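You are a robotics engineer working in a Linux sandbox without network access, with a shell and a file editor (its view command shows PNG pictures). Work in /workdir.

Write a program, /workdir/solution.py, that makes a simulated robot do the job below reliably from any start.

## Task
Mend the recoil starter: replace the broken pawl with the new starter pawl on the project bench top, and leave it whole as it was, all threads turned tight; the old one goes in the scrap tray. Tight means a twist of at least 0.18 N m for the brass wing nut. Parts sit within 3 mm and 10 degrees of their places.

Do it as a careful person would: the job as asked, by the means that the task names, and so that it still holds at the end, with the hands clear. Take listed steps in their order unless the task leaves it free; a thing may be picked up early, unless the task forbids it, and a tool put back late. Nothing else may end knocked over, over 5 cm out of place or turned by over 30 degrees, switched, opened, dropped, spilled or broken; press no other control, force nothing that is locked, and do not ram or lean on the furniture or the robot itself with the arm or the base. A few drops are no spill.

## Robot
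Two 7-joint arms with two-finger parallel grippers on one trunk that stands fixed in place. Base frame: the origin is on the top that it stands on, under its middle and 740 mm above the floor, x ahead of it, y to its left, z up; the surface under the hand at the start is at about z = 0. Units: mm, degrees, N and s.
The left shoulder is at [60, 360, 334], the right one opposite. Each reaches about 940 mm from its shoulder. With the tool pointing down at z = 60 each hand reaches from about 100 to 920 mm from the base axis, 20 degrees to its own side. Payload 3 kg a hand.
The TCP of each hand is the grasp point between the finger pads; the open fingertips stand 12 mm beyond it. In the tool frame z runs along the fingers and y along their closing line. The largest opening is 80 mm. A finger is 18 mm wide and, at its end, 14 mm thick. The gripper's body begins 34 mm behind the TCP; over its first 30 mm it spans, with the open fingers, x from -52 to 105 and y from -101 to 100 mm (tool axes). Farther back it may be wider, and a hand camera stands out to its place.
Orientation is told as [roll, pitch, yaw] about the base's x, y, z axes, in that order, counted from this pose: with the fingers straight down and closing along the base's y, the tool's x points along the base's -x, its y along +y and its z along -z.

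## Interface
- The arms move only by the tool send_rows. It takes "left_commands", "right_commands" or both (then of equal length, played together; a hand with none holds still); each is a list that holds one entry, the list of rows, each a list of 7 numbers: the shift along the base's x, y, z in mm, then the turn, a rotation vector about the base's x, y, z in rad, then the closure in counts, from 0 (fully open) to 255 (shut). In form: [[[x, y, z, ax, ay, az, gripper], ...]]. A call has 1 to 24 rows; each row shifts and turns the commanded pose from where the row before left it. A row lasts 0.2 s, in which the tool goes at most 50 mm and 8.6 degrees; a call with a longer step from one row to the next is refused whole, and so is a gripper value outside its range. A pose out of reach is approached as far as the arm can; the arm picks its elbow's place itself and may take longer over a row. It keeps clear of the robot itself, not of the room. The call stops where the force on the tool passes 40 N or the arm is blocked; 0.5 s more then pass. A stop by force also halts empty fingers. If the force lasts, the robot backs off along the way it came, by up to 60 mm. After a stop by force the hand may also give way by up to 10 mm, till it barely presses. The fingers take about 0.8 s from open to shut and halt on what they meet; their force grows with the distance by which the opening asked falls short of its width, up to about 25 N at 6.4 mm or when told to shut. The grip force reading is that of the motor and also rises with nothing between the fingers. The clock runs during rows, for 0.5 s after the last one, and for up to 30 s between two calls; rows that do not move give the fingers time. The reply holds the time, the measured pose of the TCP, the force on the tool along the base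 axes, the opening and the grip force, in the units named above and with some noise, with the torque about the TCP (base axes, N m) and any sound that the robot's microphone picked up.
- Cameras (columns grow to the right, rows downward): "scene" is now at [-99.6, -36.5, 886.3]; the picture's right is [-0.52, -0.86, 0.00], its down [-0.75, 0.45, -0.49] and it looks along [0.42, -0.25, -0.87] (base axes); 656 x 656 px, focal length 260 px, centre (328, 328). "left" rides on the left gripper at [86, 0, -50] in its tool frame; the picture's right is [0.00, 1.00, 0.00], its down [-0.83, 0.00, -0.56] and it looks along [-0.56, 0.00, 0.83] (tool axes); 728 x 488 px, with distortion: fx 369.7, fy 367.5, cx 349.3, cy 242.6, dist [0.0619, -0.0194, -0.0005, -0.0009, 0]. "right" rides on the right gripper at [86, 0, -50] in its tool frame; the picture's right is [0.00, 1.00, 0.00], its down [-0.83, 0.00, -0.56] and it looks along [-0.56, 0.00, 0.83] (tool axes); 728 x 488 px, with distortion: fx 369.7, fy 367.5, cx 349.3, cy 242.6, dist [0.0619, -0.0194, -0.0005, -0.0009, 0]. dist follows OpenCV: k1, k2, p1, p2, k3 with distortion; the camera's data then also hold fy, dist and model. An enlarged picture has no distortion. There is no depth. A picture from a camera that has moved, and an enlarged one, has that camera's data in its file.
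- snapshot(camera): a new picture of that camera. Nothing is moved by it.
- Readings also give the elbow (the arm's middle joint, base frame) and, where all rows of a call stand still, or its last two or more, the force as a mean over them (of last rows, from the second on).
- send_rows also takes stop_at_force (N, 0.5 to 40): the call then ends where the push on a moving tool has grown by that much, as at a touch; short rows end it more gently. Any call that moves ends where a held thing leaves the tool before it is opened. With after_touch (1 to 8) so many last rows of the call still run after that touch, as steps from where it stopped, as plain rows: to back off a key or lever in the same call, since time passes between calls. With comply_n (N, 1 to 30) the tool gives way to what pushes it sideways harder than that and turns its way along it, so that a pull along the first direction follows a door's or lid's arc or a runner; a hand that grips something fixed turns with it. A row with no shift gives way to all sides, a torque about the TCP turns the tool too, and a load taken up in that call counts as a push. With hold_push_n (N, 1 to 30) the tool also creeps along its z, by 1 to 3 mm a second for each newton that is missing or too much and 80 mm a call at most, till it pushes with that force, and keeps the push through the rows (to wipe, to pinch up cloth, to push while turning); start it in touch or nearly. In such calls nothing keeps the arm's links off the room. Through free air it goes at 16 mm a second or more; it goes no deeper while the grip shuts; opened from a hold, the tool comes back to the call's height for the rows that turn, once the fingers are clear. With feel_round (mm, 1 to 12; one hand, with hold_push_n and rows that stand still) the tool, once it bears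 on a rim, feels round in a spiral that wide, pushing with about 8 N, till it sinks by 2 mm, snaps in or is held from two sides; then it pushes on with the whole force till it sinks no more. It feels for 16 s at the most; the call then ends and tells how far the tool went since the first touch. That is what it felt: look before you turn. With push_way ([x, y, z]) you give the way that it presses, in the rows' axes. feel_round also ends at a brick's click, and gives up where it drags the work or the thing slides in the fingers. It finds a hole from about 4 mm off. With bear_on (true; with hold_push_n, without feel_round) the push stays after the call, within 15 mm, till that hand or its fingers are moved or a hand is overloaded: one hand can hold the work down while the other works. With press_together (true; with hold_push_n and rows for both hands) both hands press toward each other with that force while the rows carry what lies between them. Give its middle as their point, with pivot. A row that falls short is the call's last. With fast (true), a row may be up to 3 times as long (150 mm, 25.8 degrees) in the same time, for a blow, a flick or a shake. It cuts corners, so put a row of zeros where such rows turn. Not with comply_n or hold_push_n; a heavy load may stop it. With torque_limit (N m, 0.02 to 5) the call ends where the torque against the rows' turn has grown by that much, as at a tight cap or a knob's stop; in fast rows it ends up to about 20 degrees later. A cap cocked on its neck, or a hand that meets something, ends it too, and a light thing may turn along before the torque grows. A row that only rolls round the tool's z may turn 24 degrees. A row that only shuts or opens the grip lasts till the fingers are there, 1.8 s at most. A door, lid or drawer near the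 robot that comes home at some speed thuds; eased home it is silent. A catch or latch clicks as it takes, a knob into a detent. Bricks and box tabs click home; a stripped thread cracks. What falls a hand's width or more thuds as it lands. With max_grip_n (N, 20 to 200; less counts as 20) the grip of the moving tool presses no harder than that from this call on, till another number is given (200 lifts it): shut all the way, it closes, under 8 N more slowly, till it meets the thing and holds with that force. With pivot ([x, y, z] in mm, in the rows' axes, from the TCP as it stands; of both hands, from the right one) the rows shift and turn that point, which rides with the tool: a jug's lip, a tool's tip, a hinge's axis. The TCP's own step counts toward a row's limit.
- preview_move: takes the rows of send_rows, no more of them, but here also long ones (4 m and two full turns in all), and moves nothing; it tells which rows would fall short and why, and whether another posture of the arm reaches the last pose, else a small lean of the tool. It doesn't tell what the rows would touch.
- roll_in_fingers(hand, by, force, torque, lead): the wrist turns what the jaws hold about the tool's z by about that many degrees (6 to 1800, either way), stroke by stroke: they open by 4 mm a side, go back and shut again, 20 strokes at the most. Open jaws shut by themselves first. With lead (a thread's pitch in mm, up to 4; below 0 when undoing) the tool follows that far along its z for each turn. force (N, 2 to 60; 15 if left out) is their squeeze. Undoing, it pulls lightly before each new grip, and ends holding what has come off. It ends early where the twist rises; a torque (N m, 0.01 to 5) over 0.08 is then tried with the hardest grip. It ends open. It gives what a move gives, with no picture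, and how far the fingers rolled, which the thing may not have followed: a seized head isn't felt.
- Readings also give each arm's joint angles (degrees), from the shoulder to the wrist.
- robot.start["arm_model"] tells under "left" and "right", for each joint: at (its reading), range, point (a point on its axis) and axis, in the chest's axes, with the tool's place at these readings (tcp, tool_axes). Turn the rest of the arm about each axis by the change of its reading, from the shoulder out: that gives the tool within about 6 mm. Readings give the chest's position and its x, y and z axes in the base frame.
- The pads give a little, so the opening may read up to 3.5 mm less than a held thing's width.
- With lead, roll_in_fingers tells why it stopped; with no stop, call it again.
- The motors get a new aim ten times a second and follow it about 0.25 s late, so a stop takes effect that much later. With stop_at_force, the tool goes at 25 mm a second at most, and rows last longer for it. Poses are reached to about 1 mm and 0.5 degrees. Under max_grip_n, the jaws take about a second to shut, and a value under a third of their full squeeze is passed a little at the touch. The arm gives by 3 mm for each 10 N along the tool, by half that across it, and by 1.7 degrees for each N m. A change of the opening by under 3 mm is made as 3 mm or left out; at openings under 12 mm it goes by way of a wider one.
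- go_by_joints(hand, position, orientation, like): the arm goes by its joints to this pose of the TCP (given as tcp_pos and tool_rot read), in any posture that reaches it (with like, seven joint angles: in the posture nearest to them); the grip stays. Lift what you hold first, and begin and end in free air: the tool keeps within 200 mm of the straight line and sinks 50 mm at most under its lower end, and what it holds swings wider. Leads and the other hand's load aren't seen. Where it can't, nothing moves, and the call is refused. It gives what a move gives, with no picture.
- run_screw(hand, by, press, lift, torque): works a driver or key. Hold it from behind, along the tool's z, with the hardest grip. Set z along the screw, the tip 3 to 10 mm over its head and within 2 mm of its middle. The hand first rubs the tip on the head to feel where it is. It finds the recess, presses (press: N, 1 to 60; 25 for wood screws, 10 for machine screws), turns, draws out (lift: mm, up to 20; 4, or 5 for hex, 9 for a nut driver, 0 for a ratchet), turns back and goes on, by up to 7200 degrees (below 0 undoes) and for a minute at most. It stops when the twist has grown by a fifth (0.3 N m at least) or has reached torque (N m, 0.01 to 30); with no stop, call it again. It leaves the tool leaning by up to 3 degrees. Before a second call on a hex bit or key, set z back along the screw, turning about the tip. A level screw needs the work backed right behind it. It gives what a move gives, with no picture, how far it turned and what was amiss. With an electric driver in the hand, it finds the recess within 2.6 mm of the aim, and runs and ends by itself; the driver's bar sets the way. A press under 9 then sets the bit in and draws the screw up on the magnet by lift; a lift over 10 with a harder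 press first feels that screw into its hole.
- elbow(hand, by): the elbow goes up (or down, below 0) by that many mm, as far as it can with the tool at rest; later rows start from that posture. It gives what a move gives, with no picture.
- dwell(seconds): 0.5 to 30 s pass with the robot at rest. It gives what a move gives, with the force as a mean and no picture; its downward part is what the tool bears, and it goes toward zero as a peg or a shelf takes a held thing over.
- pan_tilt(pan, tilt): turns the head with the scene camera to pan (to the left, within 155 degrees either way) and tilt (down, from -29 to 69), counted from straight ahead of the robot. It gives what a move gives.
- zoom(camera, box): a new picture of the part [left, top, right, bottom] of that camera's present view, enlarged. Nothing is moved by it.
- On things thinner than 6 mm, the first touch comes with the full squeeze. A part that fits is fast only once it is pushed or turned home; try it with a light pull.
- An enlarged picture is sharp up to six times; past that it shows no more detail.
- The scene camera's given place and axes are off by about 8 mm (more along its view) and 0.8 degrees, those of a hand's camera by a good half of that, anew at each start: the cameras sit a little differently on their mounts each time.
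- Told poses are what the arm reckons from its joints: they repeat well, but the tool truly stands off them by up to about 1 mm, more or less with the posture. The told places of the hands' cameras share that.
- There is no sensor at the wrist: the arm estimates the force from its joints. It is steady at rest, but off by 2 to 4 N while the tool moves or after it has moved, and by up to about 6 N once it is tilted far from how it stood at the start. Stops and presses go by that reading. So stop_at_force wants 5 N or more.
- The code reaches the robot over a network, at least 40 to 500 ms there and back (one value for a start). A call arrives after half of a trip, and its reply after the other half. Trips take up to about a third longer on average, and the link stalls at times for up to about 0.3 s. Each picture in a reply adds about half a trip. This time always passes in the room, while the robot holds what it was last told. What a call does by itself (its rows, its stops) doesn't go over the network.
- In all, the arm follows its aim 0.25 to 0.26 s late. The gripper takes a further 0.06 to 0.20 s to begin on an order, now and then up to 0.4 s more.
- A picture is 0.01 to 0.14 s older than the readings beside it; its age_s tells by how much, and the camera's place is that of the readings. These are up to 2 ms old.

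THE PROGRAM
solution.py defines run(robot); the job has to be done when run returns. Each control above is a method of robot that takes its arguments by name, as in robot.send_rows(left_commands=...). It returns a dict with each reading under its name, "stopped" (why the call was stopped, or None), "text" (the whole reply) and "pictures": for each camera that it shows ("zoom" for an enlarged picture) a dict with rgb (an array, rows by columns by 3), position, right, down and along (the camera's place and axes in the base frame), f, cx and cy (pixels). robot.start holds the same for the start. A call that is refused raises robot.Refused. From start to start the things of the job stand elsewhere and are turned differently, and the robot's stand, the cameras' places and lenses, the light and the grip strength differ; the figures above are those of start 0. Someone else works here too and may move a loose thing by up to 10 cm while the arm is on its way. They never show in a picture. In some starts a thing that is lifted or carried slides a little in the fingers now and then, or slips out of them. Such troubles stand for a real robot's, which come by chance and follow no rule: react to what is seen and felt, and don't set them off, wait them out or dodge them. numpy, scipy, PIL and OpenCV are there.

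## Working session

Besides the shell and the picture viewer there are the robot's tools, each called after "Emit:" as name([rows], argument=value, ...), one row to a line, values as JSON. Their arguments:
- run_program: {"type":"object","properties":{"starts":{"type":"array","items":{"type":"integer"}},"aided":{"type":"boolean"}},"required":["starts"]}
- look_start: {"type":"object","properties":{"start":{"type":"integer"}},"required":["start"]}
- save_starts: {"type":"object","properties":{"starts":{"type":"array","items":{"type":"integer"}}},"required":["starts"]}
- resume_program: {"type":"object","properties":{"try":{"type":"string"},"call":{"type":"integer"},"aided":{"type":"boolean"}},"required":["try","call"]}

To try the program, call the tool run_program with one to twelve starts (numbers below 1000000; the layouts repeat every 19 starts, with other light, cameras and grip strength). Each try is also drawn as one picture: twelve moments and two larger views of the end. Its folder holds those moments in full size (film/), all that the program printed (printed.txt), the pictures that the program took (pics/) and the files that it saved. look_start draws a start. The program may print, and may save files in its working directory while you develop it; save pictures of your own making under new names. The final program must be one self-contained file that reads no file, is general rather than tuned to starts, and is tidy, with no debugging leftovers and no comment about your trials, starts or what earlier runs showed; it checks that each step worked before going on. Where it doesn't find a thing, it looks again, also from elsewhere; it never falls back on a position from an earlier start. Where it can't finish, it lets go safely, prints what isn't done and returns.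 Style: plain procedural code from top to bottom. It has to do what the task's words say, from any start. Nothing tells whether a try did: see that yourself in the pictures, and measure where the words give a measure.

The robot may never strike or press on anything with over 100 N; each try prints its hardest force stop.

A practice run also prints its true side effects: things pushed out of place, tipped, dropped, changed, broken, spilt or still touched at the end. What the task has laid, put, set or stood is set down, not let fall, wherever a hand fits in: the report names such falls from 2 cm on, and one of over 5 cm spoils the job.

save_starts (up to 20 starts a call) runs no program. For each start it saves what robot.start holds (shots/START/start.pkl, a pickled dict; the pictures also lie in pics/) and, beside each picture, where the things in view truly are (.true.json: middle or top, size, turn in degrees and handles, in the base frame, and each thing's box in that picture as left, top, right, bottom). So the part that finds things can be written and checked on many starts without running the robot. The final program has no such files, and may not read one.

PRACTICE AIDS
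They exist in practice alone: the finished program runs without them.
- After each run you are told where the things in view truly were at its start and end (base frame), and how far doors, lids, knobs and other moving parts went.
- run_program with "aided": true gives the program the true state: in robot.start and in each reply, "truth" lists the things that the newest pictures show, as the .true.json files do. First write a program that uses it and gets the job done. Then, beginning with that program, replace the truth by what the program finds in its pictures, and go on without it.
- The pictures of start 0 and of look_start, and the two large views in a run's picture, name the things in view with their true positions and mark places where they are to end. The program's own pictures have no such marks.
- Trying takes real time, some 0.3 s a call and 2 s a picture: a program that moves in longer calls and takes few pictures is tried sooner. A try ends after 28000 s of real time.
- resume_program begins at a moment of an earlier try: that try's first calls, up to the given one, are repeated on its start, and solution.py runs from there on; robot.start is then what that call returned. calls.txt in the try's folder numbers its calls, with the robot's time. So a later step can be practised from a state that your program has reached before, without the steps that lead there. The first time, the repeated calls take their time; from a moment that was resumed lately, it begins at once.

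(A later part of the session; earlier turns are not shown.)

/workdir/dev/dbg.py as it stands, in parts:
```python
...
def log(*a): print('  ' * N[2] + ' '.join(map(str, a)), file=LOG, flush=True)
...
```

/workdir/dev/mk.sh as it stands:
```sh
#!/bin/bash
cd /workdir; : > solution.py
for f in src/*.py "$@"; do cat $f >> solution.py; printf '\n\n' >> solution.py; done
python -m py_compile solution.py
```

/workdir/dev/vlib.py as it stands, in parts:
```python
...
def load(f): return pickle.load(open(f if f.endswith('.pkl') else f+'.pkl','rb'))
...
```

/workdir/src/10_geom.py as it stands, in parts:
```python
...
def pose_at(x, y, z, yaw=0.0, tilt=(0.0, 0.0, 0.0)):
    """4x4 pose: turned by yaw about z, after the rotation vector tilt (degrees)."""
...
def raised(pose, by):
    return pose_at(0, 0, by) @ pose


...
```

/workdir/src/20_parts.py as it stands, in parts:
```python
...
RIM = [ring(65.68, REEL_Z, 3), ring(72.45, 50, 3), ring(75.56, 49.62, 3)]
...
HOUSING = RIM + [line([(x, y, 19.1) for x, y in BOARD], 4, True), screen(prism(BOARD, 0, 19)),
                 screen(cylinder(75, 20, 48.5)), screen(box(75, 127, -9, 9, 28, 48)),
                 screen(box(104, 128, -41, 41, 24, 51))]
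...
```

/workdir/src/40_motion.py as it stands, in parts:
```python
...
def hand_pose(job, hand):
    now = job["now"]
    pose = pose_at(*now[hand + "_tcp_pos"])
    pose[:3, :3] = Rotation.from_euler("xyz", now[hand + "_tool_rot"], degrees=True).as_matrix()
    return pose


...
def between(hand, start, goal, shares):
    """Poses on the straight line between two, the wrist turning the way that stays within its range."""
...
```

Emit:
run_program(starts=[19,23,29,30,33,34], aided=true)

```text
start 19: the program ran to its end; ended at 727 s after 394 calls; force stops 0; side effects: none; picture: runs/021_start19/film.png
truly, at the start (base frame, mm): recoil starter middle [277.0, -308.0, 44.0], turned -21.0 degrees; guide plate middle [257.0, -300.0, 68.0], turned -21.0 degrees; starter pawl middle [169.0, -102.0, 18.0], turned -44.0 degrees; scrap tray inside top [485.0, -452.0, 4.0], turned -55.0 degrees; scrap tray middle [485.0, -452.0, 15.0], turned -55.0 degrees; leaflet middle [663.0, -190.0, 133.0], turned -57.0 degrees; parts board middle [165.0, -106.0, 6.0], turned -44.0 degrees
truly, at the end (base frame, mm): recoil starter middle [277.0, -308.0, 44.0], turned -21.0 degrees; starter pawl middle [228.0, -289.0, 55.0], turned 159.0 degrees; guide plate middle [257.0, -300.0, 68.0], turned -18.0 degrees; starter pawl middle [285.0, -312.0, 55.0], turned -20.0 degrees; brass wing nut middle [257.0, -301.0, 83.0], turned 1.0 degrees; scrap tray inside top [485.0, -452.0, 4.0], turned -55.0 degrees; parts board middle [165.0, -106.0, 6.0], turned -44.0 degrees; scrap tray middle [485.0, -452.0, 15.0], turned -55.0 degrees; leaflet middle [663.0, -190.0, 133.0], turned -57.0 degrees
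Stopped, as the wing nut isn't tight. Not done: close the starter, scrap the broken pawl.

start 23: the program ran to its end; ended at 712 s after 359 calls; force stops 0; side effects: none; picture: runs/021_start23/film.png
truly, at the start (base frame, mm): recoil starter middle [385.0, -194.0, 44.0], turned -42.0 degrees; starter pawl middle [345.0, -158.0, 55.0], turned 138.0 degrees; guide plate middle [368.0, -179.0, 68.0], turned -42.0 degrees; starter pawl middle [185.0, -107.0, 18.0], turned -35.0 degrees; brass wing nut middle [368.0, -179.0, 83.0], turned -42.0 degrees; broken pawl middle [389.0, -203.0, 55.0], turned -42.0 degrees; scrap tray inside top [486.0, -448.0, 4.0], turned -41.0 degrees; leaflet middle [677.0, -175.0, 133.0], turned -42.0 degrees; scrap tray middle [486.0, -448.0, 15.0], turned -41.0 degrees
truly, at the end (base frame, mm): recoil starter middle [384.0, -193.0, 44.0], turned -42.0 degrees; starter pawl middle [345.0, -158.0, 55.0], turned 138.0 degrees; guide plate middle [368.0, -178.0, 68.0], turned -41.0 degrees; brass wing nut middle [368.0, -178.0, 83.0], turned 143.0 degrees; broken pawl middle [487.0, -449.0, 10.0], turned 176.0 degrees; scrap tray inside top [486.0, -448.0, 4.0], turned -41.0 degrees; scrap tray middle [486.0, -448.0, 15.0], turned -41.0 degrees; leaflet middle [677.0, -175.0, 133.0], turned -42.0 degrees
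The wing nut is tight, at about 0.51 N m.
Done: the new pawl is in, the starter is closed and the broken pawl lies in the scrap tray.

start 29: the program ran to its end; ended at 695 s after 364 calls; force stops 0; side effects: none; picture: runs/021_start29/film.png
truly, at the start (base frame, mm): recoil starter middle [279.0, -302.0, 44.0], turned -64.0 degrees; guide plate middle [269.0, -282.0, 68.0], turned -64.0 degrees; starter pawl middle [165.0, -101.0, 18.0], turned -42.0 degrees; brass wing nut middle [269.0, -282.0, 83.0], turned -64.0 degrees; scrap tray inside top [501.0, -435.0, 4.0], turned -33.0 degrees; scrap tray middle [501.0, -435.0, 15.0], turned -33.0 degrees; leaflet middle [652.0, -148.0, 133.0], turned -37.0 degrees; parts board middle [161.0, -105.0, 6.0], turned -42.0 degrees
truly, at the end (base frame, mm): recoil starter middle [278.0, -302.0, 44.0], turned -65.0 degrees; starter pawl middle [255.0, -254.0, 55.0], turned 115.0 degrees; guide plate middle [268.0, -282.0, 68.0], turned -70.0 degrees; brass wing nut middle [269.0, -282.0, 83.0], turned -65.0 degrees; broken pawl middle [112.0, -15.0, 6.0], turned -98.0 degrees; scrap tray inside top [501.0, -435.0, 4.0], turned -33.0 degrees; parts board middle [161.0, -105.0, 6.0], turned -42.0 degrees; blue painting t-shirt middle [-181.0, 71.0, 44.0], its own corners (two of the hem, then the upper outer ends) [[-253.0, 132.0, 3.0], [-160.0, 77.0, 2.0], [-329.0, 37.0, 12.0], [-187.0, 162.0, 1.0]], the middle of its top edge [-125.0, -29.0, 4.0], 12% lying open
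The wing nut is tight, at about 0.66 N m.
Stopped, as the right arm's way is barred. Not done: scrap the broken pawl.

start 30: the program ran to its end; ended at 652 s after 371 calls; force stops 0; side effects: none; picture: runs/021_start30/film.png
truly, at the start (base frame, mm): recoil starter middle [420.0, -196.0, 44.0], turned -51.0 degrees; starter pawl middle [386.0, -155.0, 55.0], turned 129.0 degrees; guide plate middle [406.0, -179.0, 68.0], turned -51.0 degrees; starter pawl middle [148.0, -121.0, 18.0], turned -51.0 degrees; brass wing nut middle [406.0, -179.0, 83.0], turned -51.0 degrees; broken pawl middle [422.0, -205.0, 55.0], turned -51.0 degrees; scrap tray inside top [506.0, -456.0, 4.0], turned -70.0 degrees; leaflet middle [636.0, -113.0, 133.0], turned -45.0 degrees; scrap tray middle [506.0, -456.0, 15.0], turned -70.0 degrees
truly, at the end (base frame, mm): recoil starter middle [418.0, -194.0, 44.0], turned -51.0 degrees; starter pawl middle [385.0, -154.0, 55.0], turned 129.0 degrees; guide plate middle [404.0, -178.0, 68.0], turned -40.0 degrees; brass wing nut middle [404.0, -177.0, 83.0], turned 136.0 degrees; broken pawl middle [506.0, -457.0, 10.0], turned 179.0 degrees; scrap tray inside top [506.0, -456.0, 4.0], turned -70.0 degrees; scrap tray middle [506.0, -456.0, 15.0], turned -70.0 degrees; leaflet middle [636.0, -113.0, 133.0], turned -45.0 degrees
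The wing nut is tight, at about 0.40 N m.
Done: the new pawl is in, the starter is closed and the broken pawl lies in the scrap tray.

start 33: the program ran to its end; ended at 379 s after 175 calls; force stops 0; side effects: none; picture: runs/021_start33/film.png
truly, at the start (base frame, mm): recoil starter middle [328.0, -277.0, 44.0], turned -2.0 degrees; starter pawl middle [275.0, -275.0, 55.0], turned 178.0 degrees; guide plate middle [306.0, -276.0, 68.0], turned -2.0 degrees; starter pawl middle [174.0, -99.0, 18.0], turned -42.0 degrees; brass wing nut middle [306.0, -276.0, 83.0], turned -2.0 degrees; broken pawl middle [337.0, -281.0, 55.0], turned -2.0 degrees; scrap tray inside top [500.0, -437.0, 4.0], turned -41.0 degrees; leaflet middle [641.0, -154.0, 133.0], turned -31.0 degrees; scrap tray middle [500.0, -437.0, 15.0], turned -41.0 degrees
truly, at the end (base frame, mm): recoil starter middle [329.0, -277.0, 44.0], turned -3.0 degrees; starter pawl middle [276.0, -274.0, 55.0], turned 177.0 degrees; guide plate middle [230.0, 11.0, 6.0], turned -3.0 degrees; starter pawl middle [169.0, -70.0, 18.0], turned -26.0 degrees; brass wing nut middle [279.0, -59.0, 9.0], turned 96.0 degrees; scrap tray inside top [500.0, -437.0, 4.0], turned -41.0 degrees; parts board middle [170.0, -104.0, 6.0], turned -42.0 degrees; scrap tray middle [500.0, -437.0, 15.0], turned -41.0 degrees; leaflet middle [641.0, -154.0, 133.0], turned -31.0 degrees
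Stopped, as the new pawl can't be picked up. Not done: swap the pawl, close the starter, scrap the broken pawl.

start 34: the program ran to its end; ended at 677 s after 359 calls; force stops 0; side effects: none; picture: runs/021_start34/film.png
truly, at the start (base frame, mm): recoil starter middle [276.0, -317.0, 44.0], turned -62.0 degrees; guide plate middle [266.0, -297.0, 68.0], turned -62.0 degrees; brass wing nut middle [266.0, -297.0, 83.0], turned -62.0 degrees; broken pawl middle [277.0, -326.0, 55.0], turned -62.0 degrees; scrap tray inside top [516.0, -435.0, 4.0], turned -58.0 degrees; leaflet middle [648.0, -140.0, 133.0], turned -35.0 degrees; scrap tray middle [516.0, -435.0, 15.0], turned -58.0 degrees
truly, at the end (base frame, mm): recoil starter middle [276.0, -316.0, 44.0], turned -62.0 degrees; starter pawl middle [252.0, -269.0, 55.0], turned 118.0 degrees; guide plate middle [266.0, -297.0, 68.0], turned -63.0 degrees; brass wing nut middle [266.0, -297.0, 83.0], turned -59.0 degrees; broken pawl middle [517.0, -436.0, 10.0], turned 178.0 degrees; scrap tray inside top [516.0, -435.0, 4.0], turned -58.0 degrees; scrap tray middle [516.0, -435.0, 15.0], turned -58.0 degrees; leaflet middle [648.0, -140.0, 133.0], turned -35.0 degrees
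The wing nut is tight, at about 0.57 N m.
Done: the new pawl is in, the starter is closed and the broken pawl lies in the scrap tray.
```

```bash
cd /workdir && cat > dev/lg.sh <<'E'
#!/bin/bash
# lg.sh run from-pattern [lines] : compact log
awk "/$2/{f=1} f" /workdir/runs/$1/log.txt | sed -E 's/^ +//; s/ Tz [-0-9.]+//; s/ q3 [-0-9.]+ el \[[^]]*\]//; s/ t [0-9.]+ \[/ [/; s/\.0([],|) ])/\1/g; s/, / /g' | grep -v -E "^look|^< locate v[0-9]+ (RIM|HOUSING)|^refine \[v[0-9]+\] shape|^> see_starter|^> see_held|^> see_part|^> held_prop" | cut -c1-${4:-170} | head -${3:-60}
E
chmod +x dev/lg.sh; dev/lg.sh 021_start33 "put_on new pawl" 75
```

```text
> put_on new pawl (31 0 49|0 t0)
> pick_up left new pawl
< choose_grasp left new pawl = [(173 -96.8 29.2|-30.5 t0) 44 30.80] 
send#131 l 11 [173.1 -96.8 68.9] [0.1 -0.1 -30.7] F [0.2 -0.3 1.1] w 43.7 
TRUTH starter pawl [169 -70 18] -26 0
< locate v30 PAWL (174.3 -98.2 14.2|-42.2 t0.9) 12 30 = [0.13 (170 -87.4 14.2|-27.9 t0.9)] 
< match_part v30 new pawl (174.3 -98.2 14.2|-42.2 t0.9) 12 = [0.31 (164.7 -85.3 17.5|59.5 t92.3)] 
< see_part  = False 
> seek left new pawl
send#133 l 8 [166 -80.7 190] [0.3 0.2 -65] F [0.2 0.8 -0.2] w 79.7 
TRUTH starter pawl [275 -274 55] 177 0
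< match_part v32 new pawl (267.5 -260.9 58|179.3 t0) 10 = [0.74 (266 -257.6 59.6|179.3 t1.5)] 
< scan left new pawl v31 (174.3 -98.2 14.2|-42.2 t0.9) = [0.74 (266 -257.6 59.6|179.3 t1.5)] 
< seek  = None (266 -257.6 59.6|179.3 t1.5)
< choose_grasp left new pawl = [(268.4 -257.9 74.5|-169 t0) 44 30.80] 
send#136 l 19 [268.3 -258.6 114.8] [-0.2 0 -169.1] F [-0.5 0 0.5] w 43.7 
< locate v33 PAWL (266 -257.6 59.6|179.3 t1.5) 12 30 = [0.23 (265.3 -267.2 59.6|172.6 t1.5)] 
< match_part v33 new pawl (266 -257.6 59.6|179.3 t1.5) 12 = [0.47 (277.6 -269.1 65.3|18.1 t83.6)] 
< see_part  = False 
> seek left new pawl
send#138 l 17 [257 -238.6 190.4] [0.1 -0.2 -64.8] F [1.1 0.4 0.8] w 79.7 
< match_part v35 new pawl (272.5 -269 58|179.3 t0) 10 = [0.85 (272 -267.7 58.7|178.7 t2.9)] 
< scan left new pawl v34 (266 -257.6 59.6|179.3 t1.5) = [0.85 (272 -267.7 58.7|178.7 t2.9)] 
< seek  = None (272 -267.7 58.7|178.7 t2.9)
< choose_grasp left new pawl = [(274 -268.5 73.7|-169.6 t0) 44 30.80] 
send#141 l 17 [273.9 -268 113.5] [-0.1 0.1 -169.7] F [-0.4 0.2 1.6] w 43.7 
< locate v36 PAWL (272 -267.7 58.7|178.7 t2.9) 12 30 = [0.55 (282.5 -273.1 58.6|173.9 t2.9)] 
< match_part v36 new pawl (272 -267.7 58.7|178.7 t2.9) 12 = [0.54 (283.7 -273.5 59.5|175.7 t4.2)] 
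< see_part  = False 
> seek left new pawl
send#143 l 17 [263.8 -249.6 191] [0.2 -0.1 -64.7] F [-0.6 -1.4 -0.3] w 79.7 
< match_part v38 new pawl (272.3 -269.2 58|178.7 t0) 10 = [0.83 (272.6 -269.9 59.4|176.4 t3.8)] 
< scan left new pawl v37 (272 -267.7 58.7|178.7 t2.9) = [0.83 (272.6 -269.9 59.4|176.4 t3.8)] 
< seek  = None (272.6 -269.9 59.4|176.4 t3.8)
< choose_grasp left new pawl = [(274.1 -269.2 74.5|-171.9 t0) 44 30.80] 
send#146 l 17 [273.3 -269.7 114.9] [-0.2 0.3 -172] F [1.7 0.2 -0.3] w 43.7 
< locate v39 PAWL (272.6 -269.9 59.4|176.4 t3.8) 12 30 = [0.55 (282.9 -274.9 59.4|-179.7 t3.8)] 
< match_part v39 new pawl (272.6 -269.9 59.4|176.4 t3.8) 12 = [0.53 (283.2 -274.4 59.4|177.3 t3.8)] 
< see_part  = True (282.9 -274.9 59.4|-179.7 t3.8)
< choose_grasp left new pawl = [(284.4 -274.1 74.4|-168 t0) 44 30.80] 
> close_on left new pawl (282.9 -274.9 59.4|-179.7 t3.8) [(284.4 -274.1 74.4|-168 t0) 44 30.80]
send#148 l 3 [284.5 -273.1 90.2] [0.1 -0.1 -168.2] F [0.4 -0.1 0.6] w 43.7 
send#149 l 7 [285.2 -274.8 90.4] [0.1 -0.1 -168.2] F [0.7 -0.9 1.5] w 43.7 
send#150 l 7 [284.4 -274.2 90.7] [0.1 -0.1 -167.7] F [0.4 0.7 0.5] w 43.7 
send#151 l 13 [283.8 -274.1 74] [0.1 -0.1 -167.7] F [0.6 -0.4 1] w 43.7 
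< lower left 74.41 = -0.41 
send#152 l 1 [283.7 -273.8 74] [-0.3 0.2 -167.7] F [1.1 -0.4 1.2] w 0 
send#153 l 1 [283.7 -273.8 74] [-0.3 0.2 -167.7] F [0.8 -0.2 1.2] w 44 
send#154 l 3 [284.4 -273.6 104] [-0.3 0.2 -167.7] F [-0.6 -0.6 -0.4] w 44 
< close_on  = False 
< choose_grasp left new pawl = [(284.4 -274.1 74.4|-168 t0) 44 30.80] 
send#155 l 4 [283.6 -274.8 114] [0 -0.2 -167.7] F [0.3 0 1.1] w 44 
< locate v40 PAWL (282.9 -274.9 59.4|-179.7 t3.8) 12 30 = [0.53 (283.7 -274.6 59.3|-179.7 t3.8)] 
< match_part v40 new pawl (282.9 -274.9 59.4|-179.7 t3.8) 12 = [0.61 (286.2 -282.1 60.2|-66.5 t176.6)] 
< see_part  = True (286.2 -282.1 60.2|-66.5 t176.6)
< choose_grasp left new pawl = [(286.5 -281.5 62.5|175 t0) 32.62 19.62] 
> close_on left new pawl (286.2 -282.1 60.2|-66.5 t176.6) [(286.5 -281.5 62.5|175 t0) 32.62 19.62]
send#157 l 6 [286.7 -281.1 78.2] [-0.1 0 174.6] F [0.4 -0.1 0.2] w 32.9 
send#158 l 13 [287.1 -281.4 72.9] [-0.1 -0.1 174.6] F [-0.6 -1.8 2.1] w 32.9 !! stopped in row 9 (left hand): the force on the tool changed by as much as was asked; the c
send#159 l 9 [286.8 -281.6 72.9] [-0.1 -0.1 174.6] F [-0.8 -0.7 0.8] w 32.9 !! stopped in row 4 (left hand): the force on the tool changed by as much as was asked; the co
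send#160 l 9 [287.2 -281.2 72.8] [-0.1 -0.1 174.6] F [-0.5 -1.4 1.5] w 32.9 !! stopped in row 4 (left hand): the force on the tool changed by as much as was asked; the co
< lower left 62.49 = 10.31 
send#161 l 1 [287.2 -281.2 72.9] [-0.1 0 174.6] F [-0.5 -1.2 1.2] w 32.9 
send#162 l 3 [287.1 -280.9 102.9] [0 0 174.6] F [0.7 -1.4 -0.7] w 32.9 
< close_on  = False 
< choose_grasp left new pawl = [(286.5 -281.5 62.5|175 t0) 32.62 19.62] 
send#163 l 4 [286.1 -281.5 102.2] [0.1 0.1 175.1] F [0.1 0 -0.5] w 32.9 
< locate v41 PAWL (286.2 -282.1 60.2|-66.5 t176.6) 12 30 = [0.18 (289.5 -272.4 60.2|-98.4 t176.6)] 
< match_part v41 new pawl (286.2 -282.1 60.2|-66.5 t176.6) 12 = [0.57 (308.5 -275.1 76.3|70 t0.8)] 
< see_part  = True (308.5 -275.1 76.3|70 t0.8)
< choose_grasp left new pawl = [(308 -277 91.3|-98.3 t0) 44 30.80] 
> close_on left new pawl (308.5 -275.1 76.3|70 t0.8) [(308 -277 91.3|-98.3 t0) 44 30.80]
send#165 l 13 [308.7 -276.9 107.9] [0 -0.2 -98.4] F [-0.2 0.2 0.6] w 44 
send#166 l 6 [307.1 -277.5 107.1] [0.1 -0.2 -98.4] F [0.5 0 1] w 44 
send#167 l 7 [308.1 -276.8 107.3] [0.2 0.3 -98.4] F [-0.1 -0.4 1.3] w 44 
```

```bash
cd /workdir && dev/lg.sh 021_start29 "===== scrap" 50 230
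```

```text
===== scrap_the_broken_pawl after call 335
send#336 l 24 [250 -0.2 300.2] [0.2 -0.1 -61.2] F [0.5 0.9 -1.3] w 48.4 
send#337 l 10 [230.9 179.6 500.2] [-0.3 0.1 -45.1] F [2.1 0.9 -2.1] w 48.4 
> go_by_joints right [430 -620 350] [0 0 0] [-35 -15 0 135 0 60]
< go_by_joints  = True 
> calibrate_on_tray 
> survey_tray 
send#339 r 2 [429.7 -620 350.2] [0 -0.2 0] F [-1.9 -2 2.6] w 80 
send#340 r 19 [419.9 -399.2 220.3] [0.2 0 -19.9] F [0.4 -3.3 1.2] w 80 
< locate v61 TRAY (513.9 -433.2 0|0 t0) 180 90 [8 8 4 5] = [0.81 (503.3 -435.2 3|-32.9 t0)] 
< locate_in_depth v61 TRAY (503.3 -435.2 3|-32.9 t0) 12 3 = [0.81 (503.3 -435.2 3|-33 t0)] 
send#342 r 7 [503.8 -435.2 170] [-0.3 0.3 0] F [-0.9 -2.4 -0.3] w 80 
send#344 r 13 [484 -455.3 130] [0 -0.1 70] F [0.3 -2.5 1.7] w 80 
send#346 r 21 [513 -415.3 130.1] [0 -0.3 -70.3] F [-1.5 -1.7 1.6] w 80 
< locate_in_depth v62 TRAY (503.3 -435.2 0|-33 t0) 26 2 = [0.82 (503.8 -433.8 3|-32.9 t0)] 
< locate_in_depth v63 TRAY (503.3 -435.2 0|-33 t0) 26 2 = [0.80 (500.2 -431.7 2.6|-32.9 t0)] 
< locate_in_depth v64 TRAY (503.3 -435.2 0|-33 t0) 26 2 = [0.84 (503.1 -437.4 1.9|-32.9 t0)] 
< calibrate [v62 v63 v64] TRAY (503.3 -435.2 0|-33 t0) = [0.79 (-89.1 -2.3 47|90.4 t145.7) (501 -435.2 0|-32.5 t0)] 
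> pick_up right broken pawl
< choose_grasp right broken pawl = [(180 10 18.2|93.3 t0) 36 22.20] 
send#349 r 35 [180.6 10 58.3] [0.2 0.2 93.3] F [-0.1 -2.3 0.8] w 36 
< locate v65 STUMP (184 10.3 -0.1|-86.7 t0.1) 12 30 = [0.06 (172.3 9.7 -0.1|-101.2 t0.1)] 
< match_part v65 broken pawl (184 10.3 -0.1|-86.7 t0.1) 12 = [0.12 (196.6 7.7 17.5|-106.7 t92.4)] 
< see_part  = False 
> seek right broken pawl
send#351 r 11 [168.8 -4.1 190.2] [-0.2 0.2 45.1] F [-0.5 -1.2 1.3] w 79.6 
< match_part v67 broken pawl (136 -43.7 6|130.8 t0) 10 = [0.56 (142.1 -45.3 5.3|148.4 t92.5)] 
< match_part v68 broken pawl (115 -16.7 6|-94.2 t0) 10 = [0.87 (116.1 -14.8 0|-97.7 t1.1)] 
< scan right broken pawl v66 (184 10.3 -0.1|-86.7 t0.1) = [0.87 (116.1 -14.8 0|-97.7 t1.1)] 
< seek  = None (116.1 -14.8 0|-97.7 t1.1)
< choose_grasp right broken pawl = [(112.2 -14 18.3|82.3 t0) 36 22.20] 
send#355 r 10 [112.3 -13.6 88.3] [0.1 -0.1 82.4] F [0.3 -1.1 0.9] w 35.6 !! right hand out of reach approached as far as the arm can: row 8 (row 8: the arm would meet the robot's body; short by 14 mm and 0 degrees)
TRUTH broken pawl [112 -15 6] -98 0
send#356 r 3 [112.6 -13.9 117.4] [0.1 -0.1 82.4] F [-1.3 -1.7 -0.1] w 35.6 
> set_elbow right
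send#357 r 5 [112.1 -14.3 86.4] [-0.3 -0.2 82.4] F [-1.4 -2 1.6] w 35.6 !! right hand out of reach approached as far as the arm can: row 3 (row 3: the arm would meet the robot's body; short by 12 mm and 0 degrees)
send#358 r 3 [112.8 -14.3 116.4] [0 0.3 82.3] F [-0.9 -2 0.9] w 35.6 
> set_elbow right
send#359 r 5 [111.8 -13.7 89.7] [-0.2 -0.1 82.3] F [-0.9 -1.6 1.1] w 35.6 !! right hand out of reach approached as far as the arm can: row 3 (row 3: the arm would meet the robot's body; short by 16 mm and 0 degrees)
send#360 r 3 [111.6 -13.2 119.9] [0.2 -0.4 82.3] F [-1.7 -2 0.5] w 35.6 
> set_elbow right
> stand_back 
send#361 l 1 [231 179.8 500.1] [-0.3 0.1 -45.1] F [1.8 1.5 -0.4] w 62.4 
send#362 l 2 [231 179.9 500.1] [-0.3 0.1 -45.1] F [1.7 1.5 -0.4] w 62.4 
send#363 r 1 [111.4 -13.3 119.8] [0.2 -0.3 82.3] F [-1.7 -2 0.6] w 49.6 
send#364 r 4 [112.1 -13.8 199.8] [0.2 -0.4 82.4] F [-0.6 0.1 -0.8] w 49.6 
```

```bash
cd /workdir && dev/lg.sh 021_start19 "put_on wing nut" 400 150 | grep -v -E "^refine|^> |see_starter" | head -90
```

```text
< choose_grasp left wing nut = [(279.2 -100.3 16.1|-84.8 t0) 48 17.20] 
send#167 l 12 [280.3 -100 56.2] [-0.1 -0.4 -84.5] F [1 1.1 1.1] w 47.9 
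< locate v40 NUT (279.2 -100.5 0.6|95.2 t0.4) 12 30 = [0.81 (279.7 -100.3 0.9|95.3 t0.4)] 
< see_part  = True (279.7 -100.3 0.9|95.3 t0.4)
< choose_grasp left wing nut = [(279.8 -100.2 16.4|-84.7 t0) 48 17.20] 
send#169 l 3 [278.9 -100.4 32.6] [0 0.3 -84.6] F [0.2 -0.3 -0.9] w 47.9 
send#170 l 6 [279.5 -100.3 31.9] [0.3 -0.1 -85.1] F [1.4 -1.2 -0.8] w 47.9 
send#171 l 12 [279.5 -100.6 16.6] [0.3 -0.1 -85.1] F [0.6 0.3 -0.1] w 47.9 
< lower left 16.39 = 0.21 
send#172 l 1 [279.5 -100.6 16.8] [0.3 -0.1 -85.1] F [0.6 0.4 0.2] w 16.8 
< close_on  = True 
send#173 l 17 [279.4 -100.5 32.4] [0.3 -0.1 -85.1] F [0.1 -1.2 -0.7] w 16.8 
TRUTH brass wing nut [279 -101 25] 96 0
< lift_off  = True 
< match_held v41 wing nut (279.6 -100.2 16.5|95.3 t0.4) = [0.71 (279.5 -100.3 16.2|95.4 t0)] 
< see_held  = True (-0.2 0.1 -16.2|-179.5 t0.3)
< held_properly  = True 
send#175 l 20 [256.8 -300.9 114.2] [0 0.2 -162.7] F [-1.2 -0.4 1] w 16.6 
TRUTH brass wing nut [256 -301 107] 26 0
send#177 l 2 [257 -299.5 110.6] [-0.4 0 -163.2] F [2.6 -0.3 0.9] w 16.6 
TRUTH brass wing nut [256 -300 103] 25 0
< match_held v43 wing nut (257.2 -299.4 94.4|17.3 t0.7) = [0.69 (256.3 -299.9 93.7|24.5 t2.7)] 
< see_held  = True (0.8 0.3 -16.9|-172.4 t2.8)
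< held_properly  = True 
send#179 l 5 [256.8 -300.9 105.9] [-0.9 2.4 -169.9] F [0.7 -0.4 1.5] w 16.6 
TRUTH brass wing nut [257 -301 99] 19 3
send#180 l 7 [256.5 -300.2 106.7] [-0.4 2.7 -170.4] F [-0.6 0.9 -0.2] w 16.6 
send#181 l 8 [256.6 -300 98.1] [-0.5 2.6 -170.4] F [-0.4 -1.7 2.5] w 16.6 !! stopped in row 8 (left hand): the force on the tool changed by as much as
TRUTH brass wing nut [256 -300 90] 19 0
send#182 l 2 [256.6 -300 98.1] [-0.4 2.6 -170.4] F [-0.6 -0.8 4.6] w 16.6 
< lower left 96.64 = 1.46 
< lower_onto  = True 
send#183 l 1 [256.3 -299.9 96.4] [-0.4 2.7 -170.4] F [-1 -2.3 1.5] w 47.6 
send#184 l 3 [256.2 -300 131.6] [-0.4 2.6 -170.4] F [0.6 -0.2 -1.3] w 47.6 
< locate v44 NUT (256.6 -300.2 81.2|17.3 t0.5) 12 30 = [0.75 (256.8 -300.3 81.5|19.5 t0.5)] 
< see_part  = True (256.8 -300.3 81.5|19.5 t0.5)
send#186 l 1 [256.2 -300 131.7] [-0.4 2.6 -170.4] F [0.7 -0.2 -2.3] w 47.6 
send#187 l 4 [257.1 -300.2 135] [-0.3 0.2 -170.4] F [0.7 0.7 0.7] w 47.6 
< see_nut  = 81.24 (0 0 81.2|39.7 t0)
send#190 l 3 [256.9 -299.2 121.6] [-0.1 -0.2 -160.7] F [0.7 -0.2 0.5] w 47.6 
send#191 l 10 [256.8 -300.3 97.1] [0.3 0 -160.7] F [0.9 0 0.2] w 47.6 
send#192 l 1 [256.7 -299.9 97.1] [0.2 0 -160.7] F [0.9 2 0.3] w 17.2 
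< grip_nut  = -39.30 
send#193 l 2 [256.6 -299.9 97] [0.2 0.1 159.7] F [-0.8 0.4 -1.6] w 17.2 
TRUTH brass wing nut [257 -300 90] -21 0
send#194 l 3 [257 -300.5 97.3] [0.2 0.1 159.7] F [0.5 -0.4 -1.6] w 48.1 
< see_nut  = 81.23 (0 0 81.2|3.4 t0)
< release_nut  = 81.23 
send#196 l 24 [256.6 -300.6 97.4] [0.1 -0.1 -20.2] F [-0.4 1.3 -0.3] w 48.1 
send#197 l 1 [256.8 -300.1 97.2] [0.2 -0.1 -20.2] F [1.5 3.5 0] w 17.2 
< grip_nut  = -179.80 
send#198 l 9 [256.3 -300 96.7] [-0.3 -0.1 159.9] F [0 2.7 -0.2] w 17.2 
TRUTH brass wing nut [256 -301 89] 159 0
send#199 l 3 [256.3 -300 96.6] [-0.2 0 159.2] F [0.8 -0.7 0.9] w 48.1 
< see_nut  = 80.61 (0 0 80.6|-177.8 t0)
< release_nut  = 80.61 
send#201 l 24 [257.1 -300.7 96.2] [0 0.1 -20] F [0.7 0.1 0.7] w 48.1 
send#202 l 1 [257.2 -300.6 96.2] [0 0.1 -20] F [0.2 0.5 1] w 17.2 
< grip_nut  = -180.00 
send#203 l 10 [256.2 -300.3 95.5] [0.1 0.1 159.8] F [-2.2 4.3 -0.9] w 17.2 
TRUTH brass wing nut [256 -301 89] -21 0
send#204 l 3 [256.3 -300.3 95.4] [0.1 0.1 159.6] F [-0.1 -0.6 -1.3] w 48.1 
< see_nut  = 79.92 (0 0 79.9|-0.4 t0)
< release_nut  = 79.92 
send#206 l 24 [256.5 -300.8 95.4] [0.3 0 -20.1] F [-1.5 -1.9 -0.5] w 48.1 
send#207 l 1 [256.7 -300.5 95.3] [0.3 0 -20.2] F [-1.6 0.5 -0.7] w 17.2 
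< grip_nut  = -179.80 
send#208 l 9 [256.4 -300.2 94.9] [0.1 -0.1 159.8] F [-0.1 0.6 -0.1] w 17.2 
TRUTH brass wing nut [256 -301 88] 159 0
send#209 l 3 [256.4 -300.2 94.9] [0.1 -0.1 159.9] F [-0.8 -0.8 -0.2] w 48.1 
< see_nut  = 79.31 (0 0 79.3|179.7 t0)
< release_nut  = 79.31 
send#211 l 24 [256.5 -300.6 94.6] [-0.1 0 -20.7] F [0.5 -1 0.6] w 48.1 
send#212 l 1 [256.7 -300.3 94.6] [-0.1 0 -20.7] F [-0.2 -1.1 -0.3] w 17.2 
< grip_nut  = -179.30 
send#213 l 9 [256.2 -300.3 93.8] [-0.2 -0.1 159.7] F [-0.2 3 -1.3] w 17.2 
TRUTH brass wing nut [256 -301 88] -21 0
send#214 l 3 [256.1 -300.3 93.7] [-0.2 0 159.5] F [0.9 -1.5 -1] w 48.1 
< see_nut  = 78.67 (0 0 78.7|-0.2 t0)
< release_nut  = 78.67 
send#216 l 24 [257.2 -300.2 93.6] [0.1 -0.1 -20.1] F [-0.5 -0.5 -0.1] w 48.1 
send#217 l 1 [257.1 -300.4 93.7] [0.1 -0.1 -20.1] F [0.4 0 -0.2] w 17.2 
< grip_nut  = -179.90 
send#218 l 9 [256.2 -300.1 93] [0.1 -0.2 159.6] F [-1.4 3.2 0.7] w 17.2 
TRUTH brass wing nut [256 -301 87] 159 0
send#219 l 3 [256.2 -300.1 92.9] [0.1 -0.1 159.4] F [0.8 -0.8 -1] w 48.1 
< see_nut  = 78.03 (0 0 78|179.6 t0)
< release_nut  = 78.03 
send#221 l 24 [256.5 -300.7 92.3] [0.1 0.1 -20.3] F [1.7 -2 -0.6] w 48.1 
send#222 l 1 [256.6 -300.4 92] [0.1 0.1 -20.3] F [2.3 0.5 -0.5] w 17.2 
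```

```bash
cd /workdir && awk '/screw_nut_down/{f=1} f' runs/021_start19/log.txt | grep -E "grip_nut  =|release_nut  =|wind_till|send#" | sed -E 's/^ +//; s/ t [0-9.]+ \[[^]]*\] \[[-0-9.]+, [-0-9.]+, ([-0-9.]+)\] F.*Tz ([-0-9.]+) w ([0-9.]+) q3 [-0-9.]+ el \[[^]]*\]/ y\1 T\2 w\3/; s/send#//' | sed -n '52,135p' | cut -c1-140 | paste -sd'|' | fold -w 200
```

```text
231 l 24 y-20.6 T0.01 w47.8 |232 l 1 y-20.7 T0.05 w17.2 |< grip_nut  = -179.30 |233 l 9 y159.7 T0.13 w17.2 |234 l 3 y160.2 T0.13 w48.1 |< release_nut  = 76.17 |236 l 24 y-21.1 T0.06 w48.1 |237 l 1 y-2
1.2 T0.06 w16.9 |< grip_nut  = -178.80 |238 l 9 y159.6 T-0.07 w16.8 |239 l 3 y159.4 T-0.08 w47.8 |< release_nut  = 75.52 |241 l 24 y-19.7 T-0.06 w47.8 |242 l 1 y-19.8 T-0.04 w17.2 |< grip_nut  = -180.
20 |243 l 10 y159.6 T0.02 w17.2 |244 l 3 y160.1 T0.05 w48.1 |< release_nut  = 74.94 |246 l 24 y-20.4 T0.04 w48.1 |247 l 1 y-20.5 T0.02 w17.2 |< grip_nut  = -179.50 |> wind_till_tight -179.50|248 l 1 y
-26.6 T-0.01 w17.2 |249 l 1 y-32.2 T0.0 w17.2 |250 l 1 y-38.3 T-0.17 w17.2 |251 l 1 y-44.4 T0.01 w17.2 |252 l 1 y-50.3 T-0.11 w17.2 |253 l 1 y-56.2 T-0.15 w17.2 |254 l 1 y-62.5 T-0.08 w17.2 |255 l 1 y
-68.2 T-0.06 w17.2 |256 l 1 y-74.3 T0.04 w17.2 |257 l 1 y-80.4 T-0.05 w17.2 |258 l 1 y-86.2 T-0.01 w17.2 |259 l 1 y-92.1 T-0.07 w17.2 |260 l 1 y-98.3 T-0.07 w17.2 |261 l 1 y-104.3 T0.0 w17.2 |262 l 1 
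y-110.4 T-0.07 w17.2 |263 l 1 y-116.2 T-0.05 w17.2 |264 l 1 y-122.2 T-0.07 w17.2 |265 l 1 y-128.4 T0.0 w17.2 |266 l 1 y-134.1 T-0.05 w17.2 |267 l 1 y-140.2 T0.0 w17.2 |268 l 1 y-146.3 T-0.06 w17.2 |26
9 l 1 y-152.2 T0.11 w17.2 |270 l 1 y-158.2 T-0.06 w17.2 |271 l 1 y-164.2 T-0.06 w17.2 |272 l 1 y-170.3 T-0.01 w17.2 |273 l 1 y-176.6 T0.12 w17.2 |274 l 1 y177.7 T-0.03 w17.2 |275 l 1 y171.8 T-0.01 w17
.2 |276 l 1 y165.5 T0.02 w17.2 |< wind_till_tight  = False |277 l 3 y165.6 T0.12 w48.1 |< release_nut  = 74.31 |279 l 24 y-14.6 T-0.02 w48.1 |280 l 1 y-14.6 T-0.07 w17.2 |< grip_nut  = -185.40 |> wind
_till_tight -185.40|281 l 1 y-20.5 T0.06 w17.2 |282 l 1 y-26.7 T-0.01 w17.2 |283 l 1 y-32.5 T-0.03 w17.2 |284 l 1 y-38.4 T-0.03 w17.2 |285 l 1 y-44.7 T-0.05 w17.2 |286 l 1 y-50.4 T-0.03 w17.2 |287 l 1
 y-56.5 T0.03 w17.2 |288 l 1 y-62.3 T-0.1 w17.2 |289 l 1 y-68.6 T-0.06 w17.2 |290 l 1 y-74.5 T0.06 w17.2 |291 l 1 y-80.4 T0.01 w17.2 |292 l 1 y-86.4 T-0.03 w17.2 |293 l 1 y-92.4 T0.08 w17.2 |294 l 1 y
-98.6 T-0.14 w17.2 |295 l 1 y-104.4 T-0.12 w17.2 |296 l 1 y-110.7 T0.08 w17.2 |297 l 1 y-116.6 T-0.05 w17.2 |298 l 1 y-122.3 T-0.05 w17.2 |299 l 1 y-128.6 T0.08 w17.2 |300 l 1 y-134.5 T-0.03 w17.2 |30
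1 l 1 y-140.5 T-0.1 w17.2 |302 l 1 y-146.4 T0.01 w17.2 |303 l 1 y-152.6 T-0.02 w17.2 |304 l 1 y-158.5 T-0.08 w17.2 |305 l 1 y-164.6 T0.05 w17.2 |306 l 1 y-170.7 T0.03 w16.8 
```

```bash
cd /workdir && awk '/screw_nut_down/{f=1} f' runs/021_start19/log.txt | grep -E "grip_nut  =|release_nut  =|wind_till|send#|TRUTH" | sed -E 's/^ +//; s/ t [0-9.]+ \[[^]]*\] \[[-0-9.]+, [-0-9.]+, ([-0-9.]+)\] F.*Tz ([-0-9.]+) w ([0-9.]+) q3 [-0-9.]+ el \[[^]]*\]/ y\1 T\2/; s/send#//; s/ l 1 / /; s/TRUTH brass wing nut \[.*\]/N/' | awk '/^307/{f=1} f' | cut -c1-100 | paste -sd'|' | fold -w 200 | head -24
```

```text
307 y-176.3 T-0.02 |308 y177.6 T-0.14 |N 12.0 0|309 y171.7 T0.01 |N 8.0 0|310 y165.7 T-0.01 |N 5.0 0|< wind_till_tight  = False |311 l 3 y165.6 T-0.03 |< release_nut  = 73.80 |313 l 4 y-176.6 T0.05 |3
14 y-176.7 T0.06 |< grip_nut  = -23.30 |> wind_till_tight -23.30|315 y177.7 T-0.03 |316 y171.7 T-0.07 |317 y165.9 T0.17 |< wind_till_tight  = False |318 l 3 y165.4 T0.02 |< release_nut  = 73.72 |320 l
 4 y-175.3 T0.02 |321 y-175.3 T0.05 |< grip_nut  = -24.70 |> wind_till_tight -24.70|322 y178.8 T-0.14 |323 y172.7 T0.06 |324 y167.0 T0.02 |325 y161.0 T0.26 |N 2.0 0|< wind_till_tight  = False |326 l 3
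 y161.0 T0.03 |< release_nut  = 73.73 |328 l 4 y-177.0 T0.08 |329 y-177.1 T0.09 |< grip_nut  = -22.90 |> wind_till_tight -22.90|330 y177.1 T-0.06 |331 y170.8 T0.02 |332 y165.1 T0.21 |< wind_till_tight
  = False |333 l 3 y165.1 T0.07 |< release_nut  = 73.70 |335 l 4 y-177.2 T0.12 |336 y-177.2 T0.1 |< grip_nut  = -22.80 |> wind_till_tight -22.80|337 y176.9 T-0.01 |338 y171.1 T-0.04 |339 y165.2 T0.13 
|< wind_till_tight  = False |340 l 3 y165.2 T0.0 |< release_nut  = 73.73 |342 l 4 y-177.2 T-0.03 |343 y-177.3 T-0.02 |< grip_nut  = -22.70 |> wind_till_tight -22.70|344 y176.9 T-0.04 |345 y170.9 T-0.0
2 |346 y165.2 T0.18 |< wind_till_tight  = False |347 l 3 y164.7 T0.03 |< release_nut  = 73.71 |349 l 4 y-177.1 T0.02 |350 y-177.1 T-0.02 |< grip_nut  = -22.90 |> wind_till_tight -22.90|351 y177.3 T0.0
7 |352 y170.9 T-0.03 |353 y165.2 T0.18 |< wind_till_tight  = False |354 l 3 y165.2 T0.04 |< release_nut  = 73.73 |356 l 4 y-177.4 T0.05 |357 y-177.5 T0.09 |< grip_nut  = -22.50 |> wind_till_tight -22.
50|358 y176.6 T-0.01 |359 y170.4 T0.08 |360 y164.7 T0.08 |< wind_till_tight  = False |361 l 3 y164.6 T-0.02 |< release_nut  = 73.75 |363 l 4 y-177.3 T0.01 |364 y-177.4 T0.04 |< grip_nut  = -22.60 |> w
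ind_till_tight -22.60|365 y176.6 T0.1 |366 y170.4 T0.03 |367 y165.0 T0.19 |< wind_till_tight  = False |368 l 3 y164.4 T0.07 |< release_nut  = 73.69 |370 l 4 y-177.2 T0.06 |371 y-177.3 T0.04 |< grip_nu
t  = -22.70 |> wind_till_tight -22.70|372 y176.9 T0.05 |373 y170.7 T0.02 |374 y165.1 T0.14 |< wind_till_tight  = False |375 l 3 y164.5 T0.02 |< release_nut  = 73.71 |377 l 4 y-177.6 T-0.04 |378 y-177.
6 T-0.04 |< grip_nut  = -22.40 |> wind_till_tight -22.40|379 y176.9 T0.11 |380 y170.6 T-0.01 |381 y164.7 T0.13 |< wind_till_tight  = False |382 l 3 y164.6 T0.0 |< release_nut  = 73.68 |384 l 4 y-177.9
 T-0.06 |385 y-177.9 T-0.05 |< grip_nut  = -22.10 |> wind_till_tight -22.10|386 y176.2 T0.15 |387 y170.3 T-0.13 |388 y164.5 T0.12 |< wind_till_tight  = False |389 l 3 y164.0 T0.03 |< release_nut  = 73
.73 |391 y164.0 T0.03 |392 l 5 y164.0 T0.02 |393 r 1 y14.0 T0.03 |394 r 2 y14.0 T0.03 
```

```bash
cd /workdir && for s in 23 29 30 34; do echo; echo == $s; awk '/screw_nut_down/{f=1} /===== scrap/{f=0} f' runs/021_start$s/log.txt | grep -E "grip_nut  =|release_nut  =|send#|TRUTH" | sed -E 's/^ +//; s/send#[0-9]+ l [0-9]+ t [0-9.]+ \[[^]]*\] \[[-0-9.]+, [-0-9.]+, ([-0-9]+)\.[0-9]\] F.*Tz ([-0-9.]+) w ([0-9.]+) q3 [-0-9.]+ el \[[^]]*\]/y\1 T\2 w\3/;  s/TRUTH brass wing nut \[.*\]/N/' | tail -32 | cut -c1-100 | paste -sd'|' | fold -w 200; grep -o "el \[[0-9.]*" runs/021_start$s/log.txt | cut -c5- | sort -n | tail -1; done; grep -h "send#" runs/020_start35/log.txt | grep " l " | grep -o "el \[[0-9.]*" | cut -c5- | sort -n | tail -1
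```

```text
== 23
y-175 T0.04 w17.0 |N -175.0 0|y179 T0.09 w17.0 |N 179.0 0|y173 T0.07 w17.0 |N 173.0 0|y167 T0.18 w17.0 |N 167.0 0|y161 T0.04 w17.0 |y160 T0.0 w48.0 |< release_nut  = 73.68 |y-15 T0.13 w48.0 |y-15 T0.1
4 w17.0 |< grip_nut  = -184.90 |y-21 T0.14 w17.0 |N 164.0 0|y-27 T0.11 w16.8 |y-32 T0.14 w16.8 |y-39 T0.18 w16.8 |N 159.0 0|y-44 T0.18 w16.8 |y-50 T0.15 w17.0 |N 156.0 0|y-56 T0.16 w17.0 |y-62 T0.3 w1
7.0 |N 153.0 0|y-68 T0.37 w17.0 |N 148.0 0|y-74 T0.65 w17.3 |N 143.0 0|y-74 T0.0 w48.2 |< release_nut  = 73.60 
242.9

== 29
y160 T-0.14 w17.2 |N -21.0 0|y160 T-0.17 w48.0 |< release_nut  = 73.54 |y-19 T0.07 w48.0 |y-19 T0.07 w17.2 |< grip_nut  = -180.40 |y-25 T0.0 w17.2 |N -26.0 0|y-31 T0.14 w17.2 |N -32.0 0|y-37 T0.18 w17
.2 |N -35.0 0|y-43 T-0.01 w16.8 |y-49 T0.04 w16.8 |y-55 T0.15 w16.8 |N -39.0 0|y-61 T0.2 w16.8 |N -42.0 0|y-67 T0.23 w17.2 |y-73 T0.08 w17.2 |y-79 T0.29 w17.2 |y-85 T0.26 w17.2 |N -49.0 0|y-90 T0.3 w1
7.2 |N -54.0 0|y-96 T0.48 w17.2 |N -59.0 0|y-102 T0.68 w17.2 |N -65.0 0|y-102 T-0.08 w48.4 |< release_nut  = 73.61 
222.0

== 30
N -177.0 0|y177 T-0.1 w16.8 |N 178.0 0|y171 T-0.02 w16.8 |N 172.0 0|y164 T0.03 w16.8 |N 165.0 0|y164 T0.03 w47.9 |< release_nut  = 73.67 |y-15 T-0.03 w47.9 |y-15 T-0.04 w16.8 |< grip_nut  = -184.70 |y
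-20 T0.05 w16.8 |N 160.0 0|y-27 T0.08 w16.8 |N 154.0 0|y-32 T0.01 w16.8 |N 151.0 0|y-39 T0.01 w16.4 |y-45 T0.11 w16.4 |y-50 T0.25 w16.4 |N 147.0 0|y-56 T0.23 w16.4 |N 144.0 0|y-62 T0.09 w16.8 |y-68 T0
.12 w16.8 |y-74 T0.29 w16.8 |N 141.0 0|y-80 T0.58 w16.8 |N 136.0 0|y-81 T0.03 w47.9 |< release_nut  = 73.64 
276.9

== 34
N -14.0 0|y165 T0.07 w48.0 |< release_nut  = 73.78 |y-14 T0.09 w48.0 |y-14 T0.07 w17.2 |< grip_nut  = -186.00 |y-19 T0.08 w17.2 |N -20.0 0|y-25 T-0.01 w17.2 |N -26.0 0|y-31 T0.16 w17.2 |N -30.0 0|y-37
 T0.07 w17.2 |y-43 T0.06 w16.8 |y-49 T0.23 w16.8 |N -34.0 0|y-55 T0.15 w16.8 |N -38.0 0|y-61 T0.1 w16.8 |N -41.0 0|y-67 T0.11 w17.2 |y-73 T0.14 w17.2 |y-79 T0.27 w17.2 |N -44.0 0|y-85 T0.27 w17.2 |N -
49.0 0|y-91 T0.48 w17.6 |N -54.0 0|y-96 T0.5 w17.6 |N -59.0 0|y-97 T-0.08 w48.4 |< release_nut  = 73.56 
242.2
275.1
```

```bash
cd /workdir && cat dev/e8.py; cat > dev/e9.py <<'E'
def load_job(robot, name):
    job = pickle.load(open(name, 'rb'))
    job.update(robot=robot, now=robot.start)
    return job
def row_to(a, b):
    return [*map(float, (b - a)[:3, 3]), *map(float, Rotation.from_matrix(b[:3, :3] @ a[:3, :3].T).as_rotvec()), 0.0]
def run(robot):
    job = dict(now=robot.start, robot=robot)
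    here = hand_pose(job, 'right')
    import time
    for yaw in (82, 150):
        g = pose_at(112, -14, 18, yaw)
        t = time.time()
        r = robot.preview_move(right_commands=[[row_to(here, raised(g, 100)), row_to(raised(g, 100), g)]])
        print({k: v for k, v in r.items() if k in ('text', 'stopped')}, list(r), time.time() - t)
    for x, y in (112, -14), (90, -60), (140, 0), (90, 40), (130, 90), (180, 150):
        out = ''
        for yaw in range(-150, 171, 20):
            g = pose_at(x, y, 18, yaw)
            path = between('right', here, raised(g, 100), [0, .5, 1])[0] + [g]
            r = robot.preview_move(right_commands=[[row_to(a, b) for a, b in zip(path, path[1:])]])
            out += ' %d%s' % (yaw, 'x' if 'short' in r['text'] else '+')
        print(x, y, out)
E
dev/mk.sh dev/e9.py
```

```text
def run(robot):
    job = new_job(robot); L = 'left'
    job['mount'] = dict(left=np.array(STATE['mount']), right=MOUNT); st = np.array(STATE['st']); job['width'][L] = 0
    send(job, L, [STILL]*3); B(job)
    def line_():
        r = job['now']; print(r['left_tool_rot'][2], r['left_tcp_pos'], r['left_contact_force'], r['left_torque'][2], r['left_width'], truth(job, 'brass wing nut')[0]['yaw'], truth(job, 'recoil starter')[0]['yaw'], r['text'].split('stops so far')[1][4:])
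    for j in range(16):
        send(job, L, [[0, 0, 0, 0, 0, -np.radians(4)]]); line_()
        if truth(job, 'recoil starter')[0]['yaw'] < -50: break
    look(job, L, hand_pose(job, L)[:3, 3] - (0, 0, 8), 24)
    for j in range(3):
        send(job, L, [STILL] * 3); line_()
    grip(job, L, 46); line_()
    send(job, L, [STILL] * 3); line_()
```

Emit:
resume_program(try="021_start29", call=351, aided=true)

```text
start 29: the program ran to its end; ended at 698 s after 104 calls; force stops 0; side effects: none; picture: runs/022_start29/film.png
truly, at the start (base frame, mm): recoil starter middle [279.0, -302.0, 44.0], turned -64.0 degrees; guide plate middle [269.0, -282.0, 68.0], turned -64.0 degrees; starter pawl middle [165.0, -101.0, 18.0], turned -42.0 degrees; brass wing nut middle [269.0, -282.0, 83.0], turned -64.0 degrees; scrap tray inside top [501.0, -435.0, 4.0], turned -33.0 degrees; scrap tray middle [501.0, -435.0, 15.0], turned -33.0 degrees; leaflet middle [652.0, -148.0, 133.0], turned -37.0 degrees; parts board middle [161.0, -105.0, 6.0], turned -42.0 degrees
truly, at the end (base frame, mm): recoil starter middle [278.0, -302.0, 44.0], turned -65.0 degrees; guide plate middle [268.0, -282.0, 68.0], turned -70.0 degrees; broken pawl middle [112.0, -15.0, 6.0], turned -98.0 degrees; scrap tray inside top [501.0, -435.0, 4.0], turned -33.0 degrees; parts board middle [161.0, -105.0, 6.0], turned -42.0 degrees; blue painting t-shirt middle [-181.0, 71.0, 44.0], its own corners (two of the hem, then the upper outer ends) [[-253.0, 132.0, 3.0], [-160.0, 77.0, 2.0], [-329.0, 37.0, 12.0], [-187.0, 162.0, 1.0]], the middle of its top edge [-125.0, -29.0, 4.0], 12% lying open
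{'stopped': None, 'text': "right hand would fall short: row 2 (row 2: the arm would meet the robot's body; short by 70.0 mm and 0.0 degrees; no clear posture reaches the last pose from here; it does with the tool turned by [-18.0, 24.0, 0.0] degrees about the base axes)"} ['stopped', 'text', 'right hand would fall short', 'truth', 'pictures'] 0.7311959266662598
{'stopped': None, 'text': 'every row is in reach'} ['stopped', 'text', 'every row is in reach', 'truth', 'pictures'] 0.41248345375061035
112 -14  -150x -130x -110x -90x -70x -50x -30x -10x 10x 30+ 50+ 70x 90x 110+ 130+ 150+ 170+
90 -60  -150x -130x -110x -90x -70x -50x -30x -10x 10+ 30x 50x 70x 90+ 110+ 130+ 150+ 170+
140 0  -150x -130x -110x -90x -70x -50x -30+ -10x 10x 30+ 50+ 70+ 90+ 110+ 130+ 150+ 170+
90 40  -150x -130x -110x -90x -70x -50x -30x -10+ 10x 30x 50x 70+ 90x 110x 130x 150x 170+
130 90  -150x -130x -110x -90x -70x -50+ -30+ -10+ 10+ 30+ 50+ 70+ 90+ 110+ 130+ 150+ 170+
180 150  -150x -130x -110x -90x -70+ -50+ -30+ -10+ 10+ 30+ 50+ 70+ 90+ 110+ 130+ 150+ 170+
```

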